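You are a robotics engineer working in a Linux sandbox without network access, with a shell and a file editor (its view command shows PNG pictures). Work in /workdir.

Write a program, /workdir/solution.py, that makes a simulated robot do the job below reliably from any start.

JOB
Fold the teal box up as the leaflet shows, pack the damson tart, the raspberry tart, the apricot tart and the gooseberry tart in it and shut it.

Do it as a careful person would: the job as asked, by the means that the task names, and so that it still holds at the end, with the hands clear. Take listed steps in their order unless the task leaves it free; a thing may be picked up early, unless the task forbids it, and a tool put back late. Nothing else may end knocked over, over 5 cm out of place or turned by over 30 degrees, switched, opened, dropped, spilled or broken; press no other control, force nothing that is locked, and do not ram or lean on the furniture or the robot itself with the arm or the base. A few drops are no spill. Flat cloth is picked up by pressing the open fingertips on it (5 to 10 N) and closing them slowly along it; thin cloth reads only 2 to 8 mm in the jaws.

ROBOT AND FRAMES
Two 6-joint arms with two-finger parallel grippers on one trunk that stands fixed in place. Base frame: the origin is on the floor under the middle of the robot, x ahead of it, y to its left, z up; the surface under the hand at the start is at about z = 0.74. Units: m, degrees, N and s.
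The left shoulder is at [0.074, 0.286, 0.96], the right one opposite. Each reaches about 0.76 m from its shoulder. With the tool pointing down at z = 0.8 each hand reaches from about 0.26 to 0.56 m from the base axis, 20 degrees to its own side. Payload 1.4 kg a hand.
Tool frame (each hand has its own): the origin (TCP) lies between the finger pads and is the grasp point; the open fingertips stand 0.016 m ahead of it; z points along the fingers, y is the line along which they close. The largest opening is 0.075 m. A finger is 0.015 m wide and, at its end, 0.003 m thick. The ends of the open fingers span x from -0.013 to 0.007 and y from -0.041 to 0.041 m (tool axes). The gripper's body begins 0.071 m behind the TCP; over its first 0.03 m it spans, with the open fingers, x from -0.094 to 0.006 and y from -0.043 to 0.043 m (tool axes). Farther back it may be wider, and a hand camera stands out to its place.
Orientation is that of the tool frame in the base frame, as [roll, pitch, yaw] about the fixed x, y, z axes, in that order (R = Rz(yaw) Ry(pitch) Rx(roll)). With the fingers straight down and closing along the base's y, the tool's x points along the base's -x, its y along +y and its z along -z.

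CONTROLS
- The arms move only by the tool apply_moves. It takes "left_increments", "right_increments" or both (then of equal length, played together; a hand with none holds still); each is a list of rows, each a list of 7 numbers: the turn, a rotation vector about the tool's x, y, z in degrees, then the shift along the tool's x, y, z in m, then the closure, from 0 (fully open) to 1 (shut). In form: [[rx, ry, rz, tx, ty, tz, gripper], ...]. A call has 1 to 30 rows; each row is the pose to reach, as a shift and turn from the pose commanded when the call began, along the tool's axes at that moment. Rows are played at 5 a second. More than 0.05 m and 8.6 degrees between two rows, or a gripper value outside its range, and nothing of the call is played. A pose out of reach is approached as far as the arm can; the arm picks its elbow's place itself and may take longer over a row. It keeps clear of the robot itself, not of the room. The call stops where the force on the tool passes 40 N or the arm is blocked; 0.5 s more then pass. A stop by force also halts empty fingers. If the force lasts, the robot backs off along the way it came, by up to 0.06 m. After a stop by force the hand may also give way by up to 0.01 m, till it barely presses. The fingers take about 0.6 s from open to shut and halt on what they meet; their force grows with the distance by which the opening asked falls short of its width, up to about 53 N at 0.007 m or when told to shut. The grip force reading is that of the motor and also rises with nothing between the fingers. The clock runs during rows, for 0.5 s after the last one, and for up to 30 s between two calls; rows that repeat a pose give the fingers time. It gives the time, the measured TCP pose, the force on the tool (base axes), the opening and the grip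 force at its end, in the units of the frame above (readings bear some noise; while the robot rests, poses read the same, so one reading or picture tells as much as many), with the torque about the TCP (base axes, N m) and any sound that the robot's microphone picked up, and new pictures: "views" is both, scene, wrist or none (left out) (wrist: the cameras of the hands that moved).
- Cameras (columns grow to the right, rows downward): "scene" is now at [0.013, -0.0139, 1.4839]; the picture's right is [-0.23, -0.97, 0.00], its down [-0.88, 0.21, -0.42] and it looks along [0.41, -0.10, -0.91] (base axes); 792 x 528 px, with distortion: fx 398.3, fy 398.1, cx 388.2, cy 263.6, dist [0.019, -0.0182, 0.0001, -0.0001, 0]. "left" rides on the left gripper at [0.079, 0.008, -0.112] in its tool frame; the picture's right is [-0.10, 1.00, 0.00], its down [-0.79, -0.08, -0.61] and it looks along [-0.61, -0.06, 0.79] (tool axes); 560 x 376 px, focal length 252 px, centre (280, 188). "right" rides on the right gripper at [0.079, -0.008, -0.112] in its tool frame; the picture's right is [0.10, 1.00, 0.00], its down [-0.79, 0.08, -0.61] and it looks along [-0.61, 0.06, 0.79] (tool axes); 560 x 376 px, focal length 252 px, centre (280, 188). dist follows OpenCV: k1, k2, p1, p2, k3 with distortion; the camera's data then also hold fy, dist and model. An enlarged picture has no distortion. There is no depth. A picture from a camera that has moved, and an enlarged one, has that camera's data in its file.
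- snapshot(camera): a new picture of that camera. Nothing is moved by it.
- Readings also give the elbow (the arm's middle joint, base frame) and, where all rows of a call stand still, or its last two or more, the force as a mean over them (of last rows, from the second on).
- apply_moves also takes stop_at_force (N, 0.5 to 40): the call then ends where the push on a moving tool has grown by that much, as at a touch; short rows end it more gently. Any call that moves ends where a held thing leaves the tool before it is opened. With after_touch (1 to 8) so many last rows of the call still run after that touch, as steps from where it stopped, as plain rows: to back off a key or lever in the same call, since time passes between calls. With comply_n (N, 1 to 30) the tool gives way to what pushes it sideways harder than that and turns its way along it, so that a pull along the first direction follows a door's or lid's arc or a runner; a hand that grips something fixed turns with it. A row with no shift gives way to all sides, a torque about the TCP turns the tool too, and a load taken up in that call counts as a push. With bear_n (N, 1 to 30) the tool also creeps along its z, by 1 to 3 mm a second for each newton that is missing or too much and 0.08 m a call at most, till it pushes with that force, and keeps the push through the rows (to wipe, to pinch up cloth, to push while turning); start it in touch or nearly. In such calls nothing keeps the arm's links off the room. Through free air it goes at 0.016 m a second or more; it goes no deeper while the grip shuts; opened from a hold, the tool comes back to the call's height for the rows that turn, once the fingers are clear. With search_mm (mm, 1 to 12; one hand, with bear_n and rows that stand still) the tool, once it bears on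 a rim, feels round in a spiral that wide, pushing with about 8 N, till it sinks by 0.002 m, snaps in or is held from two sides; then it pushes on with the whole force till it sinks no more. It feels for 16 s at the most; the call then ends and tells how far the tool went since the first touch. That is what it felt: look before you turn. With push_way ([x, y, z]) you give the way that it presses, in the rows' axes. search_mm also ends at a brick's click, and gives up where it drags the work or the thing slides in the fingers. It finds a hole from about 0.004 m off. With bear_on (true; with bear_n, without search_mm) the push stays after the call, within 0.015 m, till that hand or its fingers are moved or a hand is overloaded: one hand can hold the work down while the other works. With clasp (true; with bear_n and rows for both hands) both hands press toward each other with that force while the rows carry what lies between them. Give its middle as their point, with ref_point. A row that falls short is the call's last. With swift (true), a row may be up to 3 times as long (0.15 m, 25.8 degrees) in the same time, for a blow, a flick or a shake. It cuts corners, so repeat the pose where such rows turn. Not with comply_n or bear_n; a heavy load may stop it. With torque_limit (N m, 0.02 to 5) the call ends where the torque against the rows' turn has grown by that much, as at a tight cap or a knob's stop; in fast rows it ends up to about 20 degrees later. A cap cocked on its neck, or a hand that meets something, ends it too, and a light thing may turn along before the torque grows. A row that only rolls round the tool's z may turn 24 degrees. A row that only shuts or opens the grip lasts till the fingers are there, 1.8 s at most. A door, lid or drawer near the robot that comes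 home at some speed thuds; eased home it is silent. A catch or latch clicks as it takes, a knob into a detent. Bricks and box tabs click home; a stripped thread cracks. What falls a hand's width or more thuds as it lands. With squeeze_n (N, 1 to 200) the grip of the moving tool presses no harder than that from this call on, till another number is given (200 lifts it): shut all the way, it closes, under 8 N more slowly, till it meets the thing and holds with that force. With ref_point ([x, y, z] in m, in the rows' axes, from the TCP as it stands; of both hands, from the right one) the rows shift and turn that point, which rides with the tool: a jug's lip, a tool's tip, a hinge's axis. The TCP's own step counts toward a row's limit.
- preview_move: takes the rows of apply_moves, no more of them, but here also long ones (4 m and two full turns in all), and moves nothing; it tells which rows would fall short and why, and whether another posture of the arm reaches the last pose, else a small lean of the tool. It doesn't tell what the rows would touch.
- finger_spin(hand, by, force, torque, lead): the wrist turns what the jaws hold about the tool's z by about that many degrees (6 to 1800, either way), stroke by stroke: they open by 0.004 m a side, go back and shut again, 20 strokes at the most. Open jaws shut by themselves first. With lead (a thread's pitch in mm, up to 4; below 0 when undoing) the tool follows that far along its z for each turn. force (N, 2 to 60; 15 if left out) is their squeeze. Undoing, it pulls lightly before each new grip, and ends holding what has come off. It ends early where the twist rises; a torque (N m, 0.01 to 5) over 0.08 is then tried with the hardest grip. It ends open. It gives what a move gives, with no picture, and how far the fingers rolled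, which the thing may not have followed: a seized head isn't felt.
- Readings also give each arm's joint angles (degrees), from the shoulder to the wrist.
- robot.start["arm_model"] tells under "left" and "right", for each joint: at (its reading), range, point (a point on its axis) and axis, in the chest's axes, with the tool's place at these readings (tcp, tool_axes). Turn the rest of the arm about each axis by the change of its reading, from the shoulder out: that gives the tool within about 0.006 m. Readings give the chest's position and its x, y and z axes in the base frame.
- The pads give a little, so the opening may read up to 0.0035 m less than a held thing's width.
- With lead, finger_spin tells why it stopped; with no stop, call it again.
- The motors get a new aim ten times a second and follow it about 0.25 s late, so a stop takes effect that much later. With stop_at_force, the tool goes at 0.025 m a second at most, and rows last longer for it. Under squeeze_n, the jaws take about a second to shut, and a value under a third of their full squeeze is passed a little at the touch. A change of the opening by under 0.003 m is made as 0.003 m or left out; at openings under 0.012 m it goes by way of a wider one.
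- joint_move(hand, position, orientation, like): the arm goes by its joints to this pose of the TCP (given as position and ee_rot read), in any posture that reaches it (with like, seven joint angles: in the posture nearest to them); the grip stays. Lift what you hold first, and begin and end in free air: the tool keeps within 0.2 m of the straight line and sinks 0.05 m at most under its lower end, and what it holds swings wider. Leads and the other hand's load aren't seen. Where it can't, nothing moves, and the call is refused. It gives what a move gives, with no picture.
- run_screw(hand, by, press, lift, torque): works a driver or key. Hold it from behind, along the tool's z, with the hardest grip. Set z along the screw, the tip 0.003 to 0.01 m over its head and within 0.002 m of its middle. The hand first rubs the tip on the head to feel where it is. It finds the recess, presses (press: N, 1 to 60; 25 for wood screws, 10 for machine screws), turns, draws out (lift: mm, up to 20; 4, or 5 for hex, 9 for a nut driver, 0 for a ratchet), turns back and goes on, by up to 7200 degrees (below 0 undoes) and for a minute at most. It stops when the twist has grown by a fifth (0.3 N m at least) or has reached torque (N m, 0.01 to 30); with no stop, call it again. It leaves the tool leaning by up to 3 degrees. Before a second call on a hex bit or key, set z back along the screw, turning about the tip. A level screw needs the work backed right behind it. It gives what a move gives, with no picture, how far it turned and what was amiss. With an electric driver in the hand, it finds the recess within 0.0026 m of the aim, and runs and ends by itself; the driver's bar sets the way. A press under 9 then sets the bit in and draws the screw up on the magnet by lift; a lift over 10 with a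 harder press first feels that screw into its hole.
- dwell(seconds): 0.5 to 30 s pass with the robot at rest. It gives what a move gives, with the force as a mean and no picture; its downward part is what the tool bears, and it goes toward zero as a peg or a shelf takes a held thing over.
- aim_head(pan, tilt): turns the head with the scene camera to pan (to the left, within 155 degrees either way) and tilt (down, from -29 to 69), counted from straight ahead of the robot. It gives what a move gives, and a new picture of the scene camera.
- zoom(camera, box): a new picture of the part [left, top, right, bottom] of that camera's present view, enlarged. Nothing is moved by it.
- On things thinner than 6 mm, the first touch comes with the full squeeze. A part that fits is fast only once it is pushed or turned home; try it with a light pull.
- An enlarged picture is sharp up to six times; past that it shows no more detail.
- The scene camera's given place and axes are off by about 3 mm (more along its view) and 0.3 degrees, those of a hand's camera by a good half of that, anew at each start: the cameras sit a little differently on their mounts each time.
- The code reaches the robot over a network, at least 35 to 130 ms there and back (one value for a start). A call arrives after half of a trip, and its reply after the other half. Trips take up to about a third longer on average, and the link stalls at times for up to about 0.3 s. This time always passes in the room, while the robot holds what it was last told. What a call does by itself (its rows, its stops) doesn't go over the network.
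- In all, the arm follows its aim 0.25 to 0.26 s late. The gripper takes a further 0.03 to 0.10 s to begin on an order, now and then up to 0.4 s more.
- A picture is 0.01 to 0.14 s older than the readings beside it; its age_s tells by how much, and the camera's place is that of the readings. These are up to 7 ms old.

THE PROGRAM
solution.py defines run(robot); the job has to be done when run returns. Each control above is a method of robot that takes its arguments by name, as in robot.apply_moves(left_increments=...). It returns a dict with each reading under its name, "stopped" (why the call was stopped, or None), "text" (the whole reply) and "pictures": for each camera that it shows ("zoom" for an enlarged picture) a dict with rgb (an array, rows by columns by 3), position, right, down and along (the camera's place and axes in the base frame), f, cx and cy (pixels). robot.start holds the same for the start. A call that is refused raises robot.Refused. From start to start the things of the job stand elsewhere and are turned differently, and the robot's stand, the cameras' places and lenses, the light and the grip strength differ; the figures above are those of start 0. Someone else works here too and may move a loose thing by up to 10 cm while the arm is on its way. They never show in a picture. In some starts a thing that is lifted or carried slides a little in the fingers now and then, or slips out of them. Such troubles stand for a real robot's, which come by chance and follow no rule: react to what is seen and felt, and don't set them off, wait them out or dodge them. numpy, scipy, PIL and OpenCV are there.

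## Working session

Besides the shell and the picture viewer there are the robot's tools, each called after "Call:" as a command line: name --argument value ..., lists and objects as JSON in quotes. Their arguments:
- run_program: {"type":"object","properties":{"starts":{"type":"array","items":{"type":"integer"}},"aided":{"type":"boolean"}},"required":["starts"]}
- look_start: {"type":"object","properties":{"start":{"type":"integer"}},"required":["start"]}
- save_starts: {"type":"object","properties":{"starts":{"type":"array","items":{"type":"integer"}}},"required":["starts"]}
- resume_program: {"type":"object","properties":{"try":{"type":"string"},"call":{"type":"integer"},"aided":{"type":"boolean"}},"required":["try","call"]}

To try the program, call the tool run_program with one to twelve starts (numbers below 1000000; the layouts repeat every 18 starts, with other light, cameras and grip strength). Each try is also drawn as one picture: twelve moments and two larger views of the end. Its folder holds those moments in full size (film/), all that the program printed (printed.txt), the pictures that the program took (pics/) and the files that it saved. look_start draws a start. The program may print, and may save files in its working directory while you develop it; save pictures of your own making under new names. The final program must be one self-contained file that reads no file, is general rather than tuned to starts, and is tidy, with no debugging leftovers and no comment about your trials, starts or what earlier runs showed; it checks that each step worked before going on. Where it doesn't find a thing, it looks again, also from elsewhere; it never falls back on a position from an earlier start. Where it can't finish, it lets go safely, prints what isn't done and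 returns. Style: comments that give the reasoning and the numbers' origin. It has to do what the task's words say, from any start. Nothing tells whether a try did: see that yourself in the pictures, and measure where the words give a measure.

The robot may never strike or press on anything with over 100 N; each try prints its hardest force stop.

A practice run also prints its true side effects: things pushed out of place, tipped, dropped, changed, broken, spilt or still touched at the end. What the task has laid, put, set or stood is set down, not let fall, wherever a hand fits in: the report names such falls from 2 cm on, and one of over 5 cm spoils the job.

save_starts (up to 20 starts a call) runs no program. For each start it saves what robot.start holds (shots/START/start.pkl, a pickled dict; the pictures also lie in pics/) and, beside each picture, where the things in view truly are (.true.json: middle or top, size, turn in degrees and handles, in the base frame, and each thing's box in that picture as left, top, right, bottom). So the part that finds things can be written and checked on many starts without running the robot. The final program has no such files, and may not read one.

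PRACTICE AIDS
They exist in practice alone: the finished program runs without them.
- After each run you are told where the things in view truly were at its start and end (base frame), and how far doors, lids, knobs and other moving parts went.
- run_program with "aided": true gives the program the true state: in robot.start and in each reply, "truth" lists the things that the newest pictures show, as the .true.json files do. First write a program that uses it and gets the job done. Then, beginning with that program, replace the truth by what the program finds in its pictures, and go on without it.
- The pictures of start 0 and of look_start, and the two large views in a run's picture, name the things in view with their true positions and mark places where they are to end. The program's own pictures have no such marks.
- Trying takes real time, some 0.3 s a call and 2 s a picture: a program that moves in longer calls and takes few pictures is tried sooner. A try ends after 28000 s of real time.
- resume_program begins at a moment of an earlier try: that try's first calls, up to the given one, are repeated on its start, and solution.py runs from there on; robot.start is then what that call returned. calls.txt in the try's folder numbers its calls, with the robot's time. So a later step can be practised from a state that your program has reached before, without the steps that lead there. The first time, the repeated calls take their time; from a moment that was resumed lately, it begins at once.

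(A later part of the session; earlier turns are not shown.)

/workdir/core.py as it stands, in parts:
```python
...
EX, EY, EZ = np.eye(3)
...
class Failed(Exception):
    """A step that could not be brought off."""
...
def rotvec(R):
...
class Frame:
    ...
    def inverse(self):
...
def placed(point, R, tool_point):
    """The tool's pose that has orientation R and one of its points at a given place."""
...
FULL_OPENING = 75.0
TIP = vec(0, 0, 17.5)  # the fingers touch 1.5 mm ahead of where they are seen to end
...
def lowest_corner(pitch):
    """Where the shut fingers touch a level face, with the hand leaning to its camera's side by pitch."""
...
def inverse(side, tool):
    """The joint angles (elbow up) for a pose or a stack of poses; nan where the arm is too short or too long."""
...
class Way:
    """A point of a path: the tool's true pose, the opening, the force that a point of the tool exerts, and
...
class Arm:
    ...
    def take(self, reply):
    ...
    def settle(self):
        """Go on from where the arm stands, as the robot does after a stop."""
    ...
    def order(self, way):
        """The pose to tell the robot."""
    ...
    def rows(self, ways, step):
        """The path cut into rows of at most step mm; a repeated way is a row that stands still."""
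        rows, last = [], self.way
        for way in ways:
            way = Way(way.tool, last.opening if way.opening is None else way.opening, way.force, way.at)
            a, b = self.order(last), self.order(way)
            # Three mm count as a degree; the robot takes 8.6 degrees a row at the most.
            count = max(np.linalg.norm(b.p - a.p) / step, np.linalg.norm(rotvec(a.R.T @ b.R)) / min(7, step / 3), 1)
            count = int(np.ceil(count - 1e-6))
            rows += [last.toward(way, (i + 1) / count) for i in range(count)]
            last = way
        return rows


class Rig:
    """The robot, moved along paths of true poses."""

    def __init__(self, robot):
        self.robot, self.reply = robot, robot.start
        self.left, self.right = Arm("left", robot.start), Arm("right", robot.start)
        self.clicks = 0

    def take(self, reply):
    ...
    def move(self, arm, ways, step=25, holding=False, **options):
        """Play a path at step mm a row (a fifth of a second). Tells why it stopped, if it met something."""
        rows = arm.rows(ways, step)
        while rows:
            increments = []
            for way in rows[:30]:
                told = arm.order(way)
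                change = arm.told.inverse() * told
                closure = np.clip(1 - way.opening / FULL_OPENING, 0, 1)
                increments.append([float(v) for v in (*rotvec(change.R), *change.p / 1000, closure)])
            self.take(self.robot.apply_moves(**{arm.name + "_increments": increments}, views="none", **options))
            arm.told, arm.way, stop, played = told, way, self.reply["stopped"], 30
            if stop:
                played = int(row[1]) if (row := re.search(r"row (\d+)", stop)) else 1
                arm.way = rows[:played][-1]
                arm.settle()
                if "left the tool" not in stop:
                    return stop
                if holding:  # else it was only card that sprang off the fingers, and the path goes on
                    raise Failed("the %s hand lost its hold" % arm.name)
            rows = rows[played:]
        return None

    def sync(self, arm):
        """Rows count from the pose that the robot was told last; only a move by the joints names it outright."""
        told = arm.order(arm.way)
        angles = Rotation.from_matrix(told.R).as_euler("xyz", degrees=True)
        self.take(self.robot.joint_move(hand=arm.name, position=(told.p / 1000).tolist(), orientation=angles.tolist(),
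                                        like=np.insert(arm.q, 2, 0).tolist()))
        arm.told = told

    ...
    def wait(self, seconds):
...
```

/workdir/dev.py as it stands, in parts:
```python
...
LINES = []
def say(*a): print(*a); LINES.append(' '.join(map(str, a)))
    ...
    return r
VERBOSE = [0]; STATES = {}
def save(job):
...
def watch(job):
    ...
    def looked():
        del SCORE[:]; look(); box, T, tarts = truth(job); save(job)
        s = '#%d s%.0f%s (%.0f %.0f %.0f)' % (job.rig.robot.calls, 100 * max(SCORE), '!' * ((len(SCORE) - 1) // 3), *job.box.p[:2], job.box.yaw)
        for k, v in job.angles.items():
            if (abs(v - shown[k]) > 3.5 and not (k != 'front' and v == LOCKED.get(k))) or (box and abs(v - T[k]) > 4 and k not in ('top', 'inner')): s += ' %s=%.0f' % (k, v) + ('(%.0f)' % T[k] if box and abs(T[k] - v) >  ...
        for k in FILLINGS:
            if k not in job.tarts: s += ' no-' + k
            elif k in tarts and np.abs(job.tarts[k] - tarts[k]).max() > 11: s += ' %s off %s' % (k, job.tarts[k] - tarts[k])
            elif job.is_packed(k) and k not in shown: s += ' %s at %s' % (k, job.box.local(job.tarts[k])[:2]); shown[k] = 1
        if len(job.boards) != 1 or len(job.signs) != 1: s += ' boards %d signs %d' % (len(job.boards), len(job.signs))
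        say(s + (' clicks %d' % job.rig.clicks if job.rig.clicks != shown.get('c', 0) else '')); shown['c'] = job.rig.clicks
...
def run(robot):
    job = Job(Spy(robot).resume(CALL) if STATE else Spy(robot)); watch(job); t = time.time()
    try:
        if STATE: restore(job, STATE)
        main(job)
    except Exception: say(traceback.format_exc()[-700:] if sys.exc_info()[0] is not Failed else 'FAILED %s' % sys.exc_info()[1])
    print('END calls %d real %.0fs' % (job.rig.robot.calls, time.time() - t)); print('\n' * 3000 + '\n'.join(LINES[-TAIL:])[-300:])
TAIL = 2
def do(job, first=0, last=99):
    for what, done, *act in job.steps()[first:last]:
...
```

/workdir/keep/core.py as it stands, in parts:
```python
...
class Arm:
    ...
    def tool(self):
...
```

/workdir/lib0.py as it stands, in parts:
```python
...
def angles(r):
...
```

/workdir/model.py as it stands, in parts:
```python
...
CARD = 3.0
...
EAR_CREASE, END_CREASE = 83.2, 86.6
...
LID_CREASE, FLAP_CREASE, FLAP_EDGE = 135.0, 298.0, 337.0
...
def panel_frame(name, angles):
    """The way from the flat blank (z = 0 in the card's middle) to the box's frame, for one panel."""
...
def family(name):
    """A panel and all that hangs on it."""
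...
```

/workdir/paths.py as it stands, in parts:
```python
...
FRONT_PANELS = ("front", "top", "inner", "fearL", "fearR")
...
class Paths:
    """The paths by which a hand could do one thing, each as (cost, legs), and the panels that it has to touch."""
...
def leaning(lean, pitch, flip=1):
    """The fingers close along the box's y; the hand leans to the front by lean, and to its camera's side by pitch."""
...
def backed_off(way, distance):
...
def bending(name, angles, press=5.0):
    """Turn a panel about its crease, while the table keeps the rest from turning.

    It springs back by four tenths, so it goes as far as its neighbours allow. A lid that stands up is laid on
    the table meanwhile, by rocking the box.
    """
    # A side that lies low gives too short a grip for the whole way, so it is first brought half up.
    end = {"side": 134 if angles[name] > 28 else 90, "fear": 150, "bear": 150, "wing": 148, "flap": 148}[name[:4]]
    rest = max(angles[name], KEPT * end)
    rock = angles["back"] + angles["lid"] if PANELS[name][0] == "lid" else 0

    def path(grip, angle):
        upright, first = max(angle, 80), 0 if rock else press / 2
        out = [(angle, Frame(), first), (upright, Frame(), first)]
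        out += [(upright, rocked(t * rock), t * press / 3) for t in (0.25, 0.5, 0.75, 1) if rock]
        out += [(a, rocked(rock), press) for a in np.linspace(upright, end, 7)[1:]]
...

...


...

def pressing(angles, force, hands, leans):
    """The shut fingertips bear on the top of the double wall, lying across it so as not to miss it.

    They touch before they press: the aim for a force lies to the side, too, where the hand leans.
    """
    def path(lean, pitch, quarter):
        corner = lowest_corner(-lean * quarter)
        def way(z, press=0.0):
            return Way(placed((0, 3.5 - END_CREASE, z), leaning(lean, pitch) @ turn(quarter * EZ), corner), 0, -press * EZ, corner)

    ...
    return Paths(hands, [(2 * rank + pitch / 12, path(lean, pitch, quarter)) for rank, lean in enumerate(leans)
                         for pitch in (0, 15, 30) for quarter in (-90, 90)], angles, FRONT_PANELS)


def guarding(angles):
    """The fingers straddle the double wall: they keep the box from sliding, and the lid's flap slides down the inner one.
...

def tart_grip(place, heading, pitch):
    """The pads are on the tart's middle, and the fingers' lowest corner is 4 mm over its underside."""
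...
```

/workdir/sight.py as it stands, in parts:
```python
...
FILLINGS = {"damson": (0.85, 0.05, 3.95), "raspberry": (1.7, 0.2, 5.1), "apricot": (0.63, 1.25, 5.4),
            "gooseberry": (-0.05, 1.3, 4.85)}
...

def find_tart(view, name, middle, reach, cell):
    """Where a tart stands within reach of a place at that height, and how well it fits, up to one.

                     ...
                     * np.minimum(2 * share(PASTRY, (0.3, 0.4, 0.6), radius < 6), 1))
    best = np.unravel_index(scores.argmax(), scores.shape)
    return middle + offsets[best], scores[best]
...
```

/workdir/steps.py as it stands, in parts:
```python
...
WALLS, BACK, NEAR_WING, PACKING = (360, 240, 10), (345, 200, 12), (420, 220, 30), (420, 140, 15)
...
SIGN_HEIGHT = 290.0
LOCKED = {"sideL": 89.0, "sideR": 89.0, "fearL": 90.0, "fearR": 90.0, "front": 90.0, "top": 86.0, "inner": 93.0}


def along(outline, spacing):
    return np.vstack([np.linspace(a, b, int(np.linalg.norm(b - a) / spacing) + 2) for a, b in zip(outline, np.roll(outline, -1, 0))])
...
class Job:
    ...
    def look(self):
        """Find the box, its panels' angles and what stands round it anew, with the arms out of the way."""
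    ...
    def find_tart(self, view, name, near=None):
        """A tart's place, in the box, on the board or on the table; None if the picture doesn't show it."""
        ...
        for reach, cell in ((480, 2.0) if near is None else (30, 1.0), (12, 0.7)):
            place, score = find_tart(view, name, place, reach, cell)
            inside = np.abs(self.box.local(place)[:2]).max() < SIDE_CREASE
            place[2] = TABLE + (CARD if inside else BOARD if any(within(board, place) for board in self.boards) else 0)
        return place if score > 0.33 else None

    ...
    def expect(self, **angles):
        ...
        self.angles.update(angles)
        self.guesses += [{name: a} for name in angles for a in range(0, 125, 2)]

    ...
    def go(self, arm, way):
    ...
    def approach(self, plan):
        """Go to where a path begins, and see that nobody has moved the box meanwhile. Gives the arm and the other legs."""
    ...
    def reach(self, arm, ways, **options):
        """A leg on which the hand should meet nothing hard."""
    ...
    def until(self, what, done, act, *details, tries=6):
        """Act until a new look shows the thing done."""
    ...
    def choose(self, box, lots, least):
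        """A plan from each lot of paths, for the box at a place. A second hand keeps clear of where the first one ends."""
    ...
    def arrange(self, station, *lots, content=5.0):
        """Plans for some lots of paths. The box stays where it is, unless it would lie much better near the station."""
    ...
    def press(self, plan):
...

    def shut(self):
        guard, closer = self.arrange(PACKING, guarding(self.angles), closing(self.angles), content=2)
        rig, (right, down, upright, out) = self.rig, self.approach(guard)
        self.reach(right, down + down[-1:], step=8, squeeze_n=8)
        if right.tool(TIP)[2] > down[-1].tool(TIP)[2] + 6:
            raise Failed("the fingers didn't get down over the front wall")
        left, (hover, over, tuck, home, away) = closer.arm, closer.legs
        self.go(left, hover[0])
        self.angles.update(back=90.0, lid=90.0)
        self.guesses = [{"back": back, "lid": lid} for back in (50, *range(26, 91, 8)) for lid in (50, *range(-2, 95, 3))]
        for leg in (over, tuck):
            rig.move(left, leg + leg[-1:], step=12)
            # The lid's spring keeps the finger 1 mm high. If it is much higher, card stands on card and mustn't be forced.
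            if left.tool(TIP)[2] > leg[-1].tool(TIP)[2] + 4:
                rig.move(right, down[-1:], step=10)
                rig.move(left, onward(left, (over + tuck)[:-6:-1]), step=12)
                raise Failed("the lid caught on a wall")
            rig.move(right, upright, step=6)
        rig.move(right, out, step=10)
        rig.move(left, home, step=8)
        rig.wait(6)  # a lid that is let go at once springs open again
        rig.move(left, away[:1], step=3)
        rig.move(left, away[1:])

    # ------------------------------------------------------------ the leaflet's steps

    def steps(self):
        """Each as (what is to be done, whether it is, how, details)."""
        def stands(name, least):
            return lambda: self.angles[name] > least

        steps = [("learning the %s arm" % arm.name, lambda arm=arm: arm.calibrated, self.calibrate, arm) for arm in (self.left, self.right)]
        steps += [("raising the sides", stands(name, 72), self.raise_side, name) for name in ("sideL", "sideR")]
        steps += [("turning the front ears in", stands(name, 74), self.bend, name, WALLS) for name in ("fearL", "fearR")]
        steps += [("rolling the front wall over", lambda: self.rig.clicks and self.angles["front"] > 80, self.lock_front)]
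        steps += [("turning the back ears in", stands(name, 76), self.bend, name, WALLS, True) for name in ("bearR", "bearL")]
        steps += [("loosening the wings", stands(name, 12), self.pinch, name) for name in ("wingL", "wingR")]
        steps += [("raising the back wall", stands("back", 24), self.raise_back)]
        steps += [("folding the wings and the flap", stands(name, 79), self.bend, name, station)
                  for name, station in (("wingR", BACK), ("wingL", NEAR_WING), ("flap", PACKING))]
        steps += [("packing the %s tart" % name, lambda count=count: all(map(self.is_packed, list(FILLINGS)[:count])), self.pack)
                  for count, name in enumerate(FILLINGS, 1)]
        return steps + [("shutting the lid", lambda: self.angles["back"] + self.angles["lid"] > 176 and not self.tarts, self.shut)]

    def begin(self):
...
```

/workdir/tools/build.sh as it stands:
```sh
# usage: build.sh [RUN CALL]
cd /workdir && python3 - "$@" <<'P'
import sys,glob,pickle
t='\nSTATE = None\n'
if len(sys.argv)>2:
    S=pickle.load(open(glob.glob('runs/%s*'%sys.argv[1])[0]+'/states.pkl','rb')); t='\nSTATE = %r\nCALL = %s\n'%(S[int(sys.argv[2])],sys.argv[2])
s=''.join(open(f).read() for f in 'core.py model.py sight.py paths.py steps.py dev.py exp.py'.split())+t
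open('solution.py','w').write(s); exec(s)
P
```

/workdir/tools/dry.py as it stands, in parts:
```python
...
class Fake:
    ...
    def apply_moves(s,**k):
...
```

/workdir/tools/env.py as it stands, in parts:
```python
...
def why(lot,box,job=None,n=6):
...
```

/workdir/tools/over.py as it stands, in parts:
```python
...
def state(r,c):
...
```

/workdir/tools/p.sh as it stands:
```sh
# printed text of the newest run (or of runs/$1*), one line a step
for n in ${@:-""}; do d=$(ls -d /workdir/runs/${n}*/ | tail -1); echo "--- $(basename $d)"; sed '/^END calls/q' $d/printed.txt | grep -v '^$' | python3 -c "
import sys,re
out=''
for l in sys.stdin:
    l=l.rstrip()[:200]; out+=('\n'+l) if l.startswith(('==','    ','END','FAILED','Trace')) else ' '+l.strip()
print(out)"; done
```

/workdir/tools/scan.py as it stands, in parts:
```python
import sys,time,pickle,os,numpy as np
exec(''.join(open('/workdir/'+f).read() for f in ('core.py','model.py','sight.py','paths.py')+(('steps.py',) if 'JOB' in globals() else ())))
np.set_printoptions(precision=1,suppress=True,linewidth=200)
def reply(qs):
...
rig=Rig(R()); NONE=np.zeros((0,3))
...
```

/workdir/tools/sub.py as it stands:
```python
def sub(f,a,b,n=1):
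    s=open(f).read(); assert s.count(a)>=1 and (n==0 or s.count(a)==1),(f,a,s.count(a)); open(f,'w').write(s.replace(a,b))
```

View /tmp/a.png

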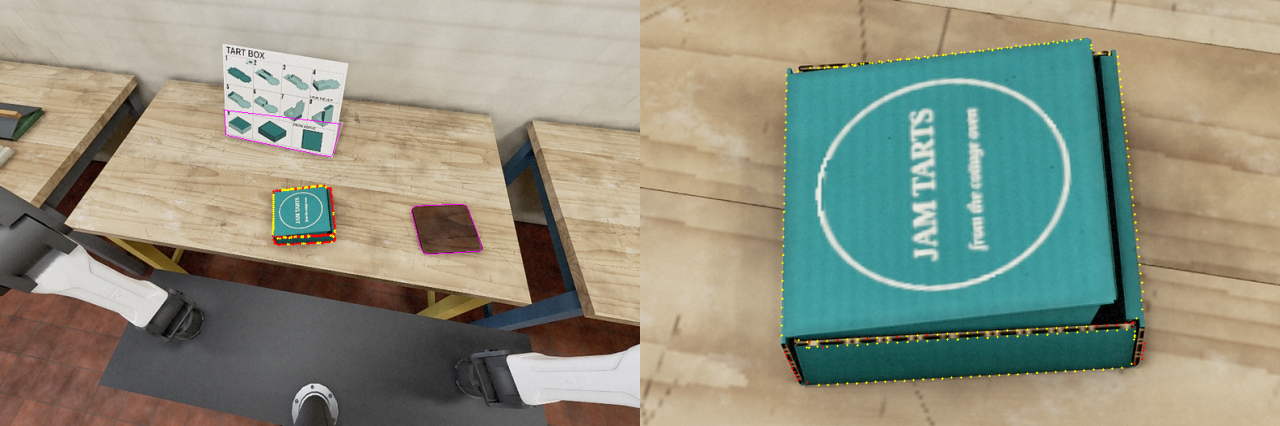

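```bash
cd /workdir && cp paths.py keep/paths_ramp.py; cp steps.py keep/steps_ramp.py
python3 - <<'E'
exec(open('tools/sub.py').read())
s=open('paths.py').read()
a,b=s.index('def guarding'),s.index('def tart_grip')
s=s[:a]+'''TUCK = range(68, 84)  # the lid's angles while the flap's edge goes from 20 mm over the front wall to 20 mm down in the box


def tucking(angles):
    """The fingers straddle the double wall, so that the box stays while the lid comes over. Then they push the flap in.

    The flap would else land on the wall. They hold it 10 degrees past the upright, and go down with it.
    """
    def path(lean, pitch):
        R = leaning(lean, pitch)

        def astride(z, opening):
            return Way(placed((0, 5.5 - END_CREASE, z), R, TIP), opening)

        def on_flap(lid):
            flap = panel_frame("flap", {"back": 90, "lid": lid, "flap": 190 - lid})
            return Way(placed(flap((0, FLAP_CREASE + min(18, 178 - 2 * lid), -CARD / 2)), R, TIP + 2.2 * EY), 0)

        return ([astride(80, 42)], [astride(38, 42), astride(38, 42), astride(38, 21)],
                [backed_off(astride(38, 24), 45), Way(on_flap(TUCK[0]).tool + (0, -45, 12), 0)],
                [on_flap(lid) for lid in TUCK], [backed_off(on_flap(TUCK[-1]), 40)])

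    return Paths(("right",), [(abs(lean - 38) / 5 + pitch / 12, path(lean, pitch)) for lean in (33, 38, 45) for pitch in (0, 15, 30)],
                 angles, FRONT_PANELS)


def closing(angles):
    """A finger pushes the lid over from behind. The back wall's crease is the softer, so that wall comes up first."""
    first = angles["back"], angles["lid"]

    def path(flip, pitch):
        def way(back, lid, along, lean, up=0.0, off=0.0, press=0.0, push=0.0):
            at = lowest_corner(pitch * (not up)) + (0, -flip * (2.2 + up / 6), -up)
            lid = panel_frame("lid", {"back": max(back, first[0]), "lid": max(lid, first[1])})
            return Way(placed(lid((0, LID_CREASE + along, -CARD / 2 - off)), leaning(-lean, pitch, flip), at), 0, (0, -push, -press), at)

        if sum(first) < 60:  # a low lid is lifted on the finger's back
            along, push = 85, 0
            up = [way(*first, 195, 50, 20, 10), way(*first, 166, 50, 20), way(55, 3, 164, 50, 20), way(75, 6, 164, 45, 20),
                  way(88, 8, 140, 38), way(90, 18, 130, 25), way(90, 32, 115, 12), way(90, 45, 98, 5)]
        else:  # one that has been bent before is pushed near its crease, or the wings would come down on the ears
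            along, push = 45, 2
            up = [way(*first, 42, 42, off=20), way(*first, 42, 42), way(70, 45, 42, 30, push=1)]
        return (up[:1], up[1:] + [way(90, 54, along, 3, push=push)], [way(90, lid, along, 0, press=150 / along, push=push) for lid in TUCK],
                [way(90, 90, along, 0, press=650 / along)], [way(90, 90, along, 0, off=off) for off in (8, 50)])

    return Paths(("left",), [(abs(pitch) / 12, path(flip, pitch)) for flip in (1, -1) for pitch in (0, 15, 30, -15)],
                 angles, family("back"))


'''+s[b:]
open('paths.py','w').write(s)
sub('paths.py','''def pressing(angles, force, hands, leans):
    """The shut fingertips bear on the top of the double wall, lying across it so as not to miss it.
''','''def pressing(angles, force, hands, leans, y=3.5 - END_CREASE):
    """The shut fingertips bear on the top of the double wall, lying across it so as not to miss it, or on the lid.
''')
sub('paths.py','''placed((0, 3.5 - END_CREASE, z), leaning(lean, pitch) @''','''placed((0, y, z), leaning(lean, pitch) @''')
sub('paths.py','''for quarter in (-90, 90)], angles, FRONT_PANELS)''','''for quarter in (-90, 90)], angles, (*FRONT_PANELS, *family("lid")))''')
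sub('paths.py','''    end = {"side": 134 if angles[name] > 28 else 90, "fear": 150, "bear": 150, "wing": 148, "flap": 148}[name[:4]]''',
'''    # The flap is left at 70 degrees: its spring against the front wall is what holds the lid shut.
    end = {"side": 134 if angles[name] > 28 else 90, "fear": 150, "bear": 150, "wing": 148, "flap": 122}[name[:4]]''')
s=open('steps.py').read()
a,b=s.index('    def shut(self)'),s.index("    # ------------------------------------------------------------ the leaflet's")
s=s[:a]+'''    def shut(self):
        """Bring the lid down, and hold it there while its creases take a set."""
        if self.angles["back"] + self.angles["lid"] > 168:  # the flap is in already
            closer, = self.arrange(PACKING, pressing(self.angles, 6, ("left",), (0,), 0), content=0)
            self.press(closer)
            away = closer.legs[1][0], closer.legs[0][0]
        else:
            tucker, closer = self.arrange(PACKING, tucking(self.angles), closing(self.angles), content=2)
            self.tuck(tucker, closer)
            away = closer.legs[-1]
        self.angles.update(back=89.0, lid=90.0, flap=88.0)
        self.rig.wait(12)
        self.rig.move(closer.arm, away[:1], step=3)
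        self.rig.move(closer.arm, away[1:])

    def tuck(self, tucker, closer):
        rig, (right, down, out, inward, off) = self.rig, self.approach(tucker)
        self.reach(right, down + down[-1:], step=8, squeeze_n=8)
        left, (hover, over, lower, home, _) = closer.arm, closer.legs
        self.go(left, hover[0])
        self.guesses = [{"back": back, "lid": lid, "flap": self.angles["flap"] if back + lid < 168 else 90}
                        for back in (50, *range(26, 91, 8)) for lid in (50, *range(-2, 95, 3))]

        def check():
            """The finger comes to rest within 2 mm of its aim, unless card stands on card, which mustn't be forced."""
            if left.tool(TIP)[2] > left.way.tool(TIP)[2] + 4.5:
                rig.move(right, [backed_off(right.way, 40)])
                rig.move(left, over[:-4:-1], step=12)
                raise Failed("the lid caught on a wall")

        rig.move(left, over, step=12)
        rig.move(right, out, step=15)
        rig.move(left, lower[:1] * 2, step=8)
        check()
        rig.move(right, inward[:1], step=8)
        rig.together(lower + lower[-1:], inward + inward[-1:])
        check()
        rig.move(right, off, step=10)
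        rig.move(left, home, step=4)

'''+s[b:]
open('steps.py','w').write(s)
sub('steps.py','''> 176 and not self.tarts, self.shut)]''','''> 177.5 and not any(map(self.is_packed, FILLINGS)),
                         self.shut)]''')
sub('steps.py','''find_tart(view, name, place, reach, cell)''','''find_tart(view, name, place, reach, cell, self.table)''')
sub('sight.py','''def find_tart(view, name, middle, reach, cell):
    """Where a tart stands within reach of a place at that height, and how well it fits, up to one.''','''def find_tart(view, name, middle, reach, cell, table):
    """Where on the table a tart stands, within reach of a place at that height, and how well it fits, up to one.''')
sub('sight.py','''    best = np.unravel_index(scores''','''    scores *= ((middle + offsets > table[0] + 25) & (middle + offsets < table[1] - 25))[..., :2].all(2)
    best = np.unravel_index(scores''')
sub('core.py','''            last = way
        return rows

''','''            last = way
        return rows

    def tell(self, ways):
        """One row for each way, as the robot takes them."""
        start, rows = self.told.inverse(), []
        for self.way, self.told in [(way, self.order(way)) for way in ways]:
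            change, closure = start * self.told, np.clip(1 - self.way.opening / FULL_OPENING, 0, 1)
            rows.append([float(v) for v in (*rotvec(change.R), *change.p / 1000, closure)])
        return {self.name + "_increments": rows}

''')
sub('core.py','''            increments = []
            for way in rows[:30]:
                told = arm.order(way)
                change = arm.told.inverse() * told
                closure = np.clip(1 - way.opening / FULL_OPENING, 0, 1)
                increments.append([float(v) for v in (*rotvec(change.R), *change.p / 1000, closure)])
            self.take(self.robot.apply_moves(**{arm.name + "_increments": increments}, views="none", **options))
            arm.told, arm.way, stop, played = told, way, self.reply["stopped"], 30
''','''            self.take(self.robot.apply_moves(**arm.tell(rows[:30]), views="none", **options))
            stop, played = self.reply["stopped"], 30
''')
sub('core.py','''    def sync(self, arm):''','''    def together(self, left, right):
        """Play two paths at once, a way of each to a row."""
        self.take(self.robot.apply_moves(**self.left.tell(left), **self.right.tell(right), views="none"))
        if self.reply["stopped"]:
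            self.left.settle()
            self.right.settle()
            raise Failed("the hands met something")

    def sync(self, arm):''')
E
cat tools/env.py; grep -n "guarding" tools/*.py | cut -c1-150
```

```text
JOB=1
exec(open('/workdir/tools/scan.py').read())
import json,glob
def rich(v):
    if isinstance(v, tuple) and v[0] == 'F': return Frame(v[1], turn(v[2]))
    if isinstance(v, tuple) and v[0] == 'A': return np.array(v[1])
    if isinstance(v, dict): return {k: rich(x) for k, x in v.items()}
    return [rich(x) for x in v] if isinstance(v, list) else v
R.Refused=Failed
def env(n):
    job=Job(R()); T={t['name']:t for t in json.load(open('/workdir/shots/%d/pics/000_scene.true.json'%n))['things']}
    job.box=L(*LAYOUTS[n]); job.tarts={k:vec(*T[k+' tart']['centre'])*1000-9*EZ for k in FILLINGS}
    c=np.mean(list(job.tarts.values()),0); job.boards=[L(*c[:2],T['damson tart']['yaw'])([(-82,-92,0),(82,-92,0),(82,92,0),(-82,92,0)])]
    job.edge={10:132,12:224}.get(n,job.box(card_points({}))[:,0].min()-30); job.known=False
    for f in glob.glob('/workdir/runs/*/states.pkl'):
        if int(f.split('start')[1].split('/')[0])%18==n:
            S=rich(list(pickle.load(open(f,'rb')).values())[0])['job']; job.edge,job.signs=S['table'][0][0] if 'table' in S else S['edge'],S['signs']; job.known=True; break
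    job.table=[vec(job.edge,-470,740),vec(760,740,740)]; job.take_stock(); return job
def why(lot,box,job=None,n=6):
    rg=job.rig if job else rig; things=job.things if job else NONE; out=[]
    for cost,tools,legs in lot.paths:
      for arm in (rg.left,rg.right):
        if arm.name not in lot.hands: continue
        W=[w.on(box) for w in sum(legs,[])]; m=[float(arm.margin(w)) for w in W]; i=int(np.argmin(m))
        if m[i]<-80: out.append((-90,cost,arm.name,'reach',i)); continue
        c=[rg.clearance(arm,w.tool,w.opening,things) for w in W]; f=[cdist(arm.bulk_at(w.tool)[1],w.box(lot.card)).min()-FOREARM_RADIUS for w in W]
        out.append((round(min(m[i],min(c),min(f)),1),round(cost,1),arm.name,'joint',round(m[i],1),i,arm.joints(W[i]).round(),'clear',round(min(c),1),int(np.argmin(c)),'fore',round(min(f),1)))
    for o in sorted(out,key=lambda o:-o[0])[:n]: print(*o)
```

```bash
cd /workdir && python3 - <<'E'
exec(open('tools/sub.py').read())
sub('steps.py','''        self.guesses = [{"back": back, "lid": lid, "flap": self.angles["flap"] if back + lid < 168 else 90}
                        for back in (50, *range(26, 91, 8)) for lid in (50, *range(-2, 95, 3))]

        def check''','''        self.guesses = LID_GUESSES

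        def check''')
sub('steps.py','''        self.angles.update(back=89.0, lid=90.0, flap=88.0)
''','''        self.angles, self.guesses = {**self.angles, "back": 89.0, "lid": 90.0, "flap": 88.0}, LID_GUESSES
''')
sub('steps.py','''"inner": 93.0}
''','''"inner": 93.0}
LID_GUESSES = [{"back": back, "lid": lid, "flap": 70 if back + lid < 168 else 90}
               for back in (50, *range(26, 91, 8)) for lid in (50, *range(-2, 95, 3))]
''')
sub('steps.py','''        self.guesses += [{name: a} for name in angles for a in range(0, 125, 2)]''','''        self.guesses = [{name: a} for name in angles for a in range(0, 125, 2)]''')
sub('steps.py','''        steps += [("folding the wings and the flap", stands(name, 79), self.bend, name, station)
                  for name, station in (("wingR", BACK), ("wingL", NEAR_WING), ("flap", PACKING))]''','''        steps += [("folding the wings and the flap", stands(name, least), self.bend, name, station)
                  for name, least, station in (("wingR", 81, BACK), ("wingL", 81, NEAR_WING), ("flap", 60, PACKING))]''')
E
cat > exp.py <<'E'
def main(job):
    job.look(); VERBOSE[0]=1
    w,d,a=job.steps()[19]; job.until(w,d,a,tries=3)
E
sh tools/build.sh 065 698; cat > /tmp/t.py <<'E'
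LIB=1
exec(open('tools/over.py').read())
job=state('072',704)
for lot in (tucking(job.angles),closing(job.angles)): print(len(lot.paths)); why(lot,job.box,job,3)
print([p.merit for p in job.choose(job.box,[tucking(job.angles),closing(job.angles)],1)])
E
python3 /tmp/t.py
```

```text
9
38.3 2.5 right joint 38.3 6 [ 33.  37. 102.  -2.  69.  37.] clear 38.5 1 fore 140.7
37.0 3.5 right joint 37.0 6 [34. 37. 99.  4. 74. 35.] clear 41.7 1 fore 139.5
34.1 3.9 right joint 40.0 6 [ 31.  38. 105.  -9.  63.  40.] clear 34.1 1 fore 142.6
8
15.4 0.0 left joint 15.4 0 [-41.  46.  90.  72.  47. -37.] clear 39.3 1 fore 143.1
14.2 1.2 left joint 34.2 27 [26. 30. 94. 45. 99. 40.] clear 14.2 1 fore 161.7
0.4 2.5 left joint 31.1 0 [-48.  25. 125.  26.  35. -16.] clear 0.4 1 fore 147.7
[np.float64(7.036459475745257), 8.0]
```

Call:
resume_program --try "065_start25" --call 698 --aided true

```text
start 25: the program ran to its end; ended at 1667 s after 30 calls; force stops 0; side effects: none; picture: runs/073_start25/film.png
truly, at the start (base frame, m): teal box middle [0.488, 0.114, 0.741], turned -16.0 degrees; damson tart middle [0.429, -0.376, 0.761], turned 12.0 degrees; teal box inside top [0.489, 0.116, 0.743], turned -16.0 degrees; raspberry tart middle [0.511, -0.358, 0.761], turned 35.0 degrees; apricot tart middle [0.41, -0.288, 0.761], turned 58.0 degrees; gooseberry tart middle [0.492, -0.27, 0.761], turned 81.0 degrees; teal box left front ear middle [0.356, 0.035, 0.741], turned to -0.0 degrees (shut 90.0, open 0.0); teal box left side middle [0.387, 0.143, 0.741], turned to 0.0 degrees (shut 90.0, open 0.0); teal box wall top middle [0.45, -0.019, 0.741], turned to -0.0 degrees (shut 90.0, open 0.0); teal box front wall middle [0.458, 0.008, 0.741], turned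 to -0.0 degrees (shut 90.0, open 0.0); teal box inner wall middle [0.443, -0.045, 0.741], turned to 0.0 degrees (shut 90.0, open 0.0); teal box left back ear middle [0.417, 0.249, 0.741], turned to 0.0 degrees (shut 90.0, open 0.0); teal box right front ear middle [0.559, -0.023, 0.741], turned to -0.0 degrees (shut 90.0, open 0.0); teal box back wall middle [0.518, 0.221, 0.741], turned to -0.0 degrees (shut 90.0, open 0.0); teal box right side middle [0.59, 0.085, 0.741], turned to 0.0 degrees (shut 90.0, open 0.0); cooling board middle [0.46, -0.323, 0.746], turned 12.0 degrees
truly, at the end (base frame, m): teal box middle [0.417, 0.118, 0.741], turned 15.0 degrees
truly, parts that move: teal box left front ear turns from 90 (shut) to 0 (open) degrees: -0 at the start, -0 to 89.6 on the way, 89.6 at the end; teal box left side turns from 90 (shut) to 0 (open) degrees: 0 at the start, 0 to 89.8 on the way, 89.7 at the end; teal box wall top turns from 90 (shut) to 0 (open) degrees: -0 at the start, -0 to 84.2 on the way, 84.2 at the end; teal box front wall turns from 90 (shut) to 0 (open) degrees: -0 at the start, -0 to 89.5 on the way, 89.4 at the end; teal box inner wall turns from 90 (shut) to 0 (open) degrees: 0 at the start, 0 to 94.9 on the way, 94.9 at the end; teal box left back ear turns from 90 (shut) to 0 (open) degrees: 0 at the start, 0 to 90 on the way, 90 at the end; teal box right front ear turns from 90 (shut) to 0 (open) degrees: -0 at the start, -0 to -0 on the way, -0 at the end; teal box back wall turns from 90 (shut) to 0 (open) degrees: -0 at the start, -0 to 90.5 on the way, 89.2 at the end












































































































































































































































































































































































































































































































































































































































































































































































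





























































































































































































































































































































































































































































































































































































































































































































































































































































































































































































































































































































































































































































































































































































































































































































































































































































































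  shut r7 l8
#728 s96 (412 120 15) back=90 lid=90 damson off [  72.7 -545.6    9. ] no-raspberry no-apricot no-gooseberry
```

```bash
cd /workdir && sh tools/p.sh | cut -c1-230 | head -30
```

```text
--- 073_start25
 #704 s90 (412 121 15) front=90 back=26 flap=87 bearR=83 wingR=87 bearL=86 wingL=86 damson at [35.2 32.8] raspberry at [-34.9  33.3] apricot at [ 36.2 -34.4] gooseberry at [-34.1 -36.6] clicks 2 shut r7 l8
    tuck:r at [ -0.8 -81.6  37.5] e [-0.8 -0.5 -0.5] F [-10.  -1.   1.] o21.6 g0 top=84 inner=95 back=29
    tuck:l at [ -0.4  20.1 103.7] e [-0.4  1.4  2.7] F [0. 1. 4.] o0.0 g11 back=90 lid=49 bearR=90 wingL=87
    tuck:r at [  -0.1 -109.6  104.3] e [-0.1  0.   0.6] F [-12.  -1.  -0.] o0.0 g9 bearL=90
    tuck:l at [-0.5  9.6 82.9] e [-0.5  1.2 -0.2] F [-4.  3.  1.] o0.0 g12 lid=65 bearR=83 bearL=86
    tuck:r at [  0.6 -67.8  92.8] e [ 0.6 -3.2  1.1] F [-4. -2.  2.] o0.0 g9 flap=106
    tuck:r at [   0.9 -101.9   87.5] e [ 0.9 -0.9 -0.4] F [13.  1. -1.] o0.0 g9 lid=82 flap=94
    tuck:l at [ 0.2  3.5 47. ] e [ 0.2  1.9 -4.4] F [ 5. -4.  2.] o0.0 g11 lid=93 flap=87
    shut:l at [ 0.   2.  57.5] e [ 0.   0.4 -1.9] F [ 4. -2. -0.] o0.0 g11
    shut:l at [-1.2  2.2 99.2] e [-1.2  0.6 -2.2] F [-0. -0. -1.] o0.0 g11 #728 s96 (412 120 15) back=90 lid=90 damson off [  72.7 -545.6    9. ] no-raspberry no-apricot no-gooseberry
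END calls 728 real 166s
```

```bash
cd /workdir && python3 - <<'E'
exec(open('tools/sub.py').read())
sub('steps.py','score > 0.33','score > 0.38')
sub('dev.py','''VERBOSE = [0]; STATES''','''_find_tart, LOW = find_tart, {}
def find_tart(view, name, middle, reach, cell, table):
    r = _find_tart(view, name, middle, reach, cell, table)
    if cell < 1 and 0.3 < r[1] < min(0.5, LOW.get(name, 1) - 0.03): LOW[name] = r[1]; say('  weak %s %.2f' % (name, r[1]))
    return r
VERBOSE = [0]; STATES''')
sub('dev.py',"""            if k not in job.tarts: s += ' no-' + k""","""            if job.angles['lid'] > 80: pass
            elif k not in job.tarts: s += ' no-' + k""")
sub('dev.py',"print('\\n' * 3000 + '\\n'.join(LINES[-TAIL:])[-300:])","print('\\n' * 3000 + LINES[-1][-100:])")
E
cat > exp.py <<'E'
def main(job):
    job.begin(); do(job)
E
sh tools/build.sh
```

```text
(no output)
```

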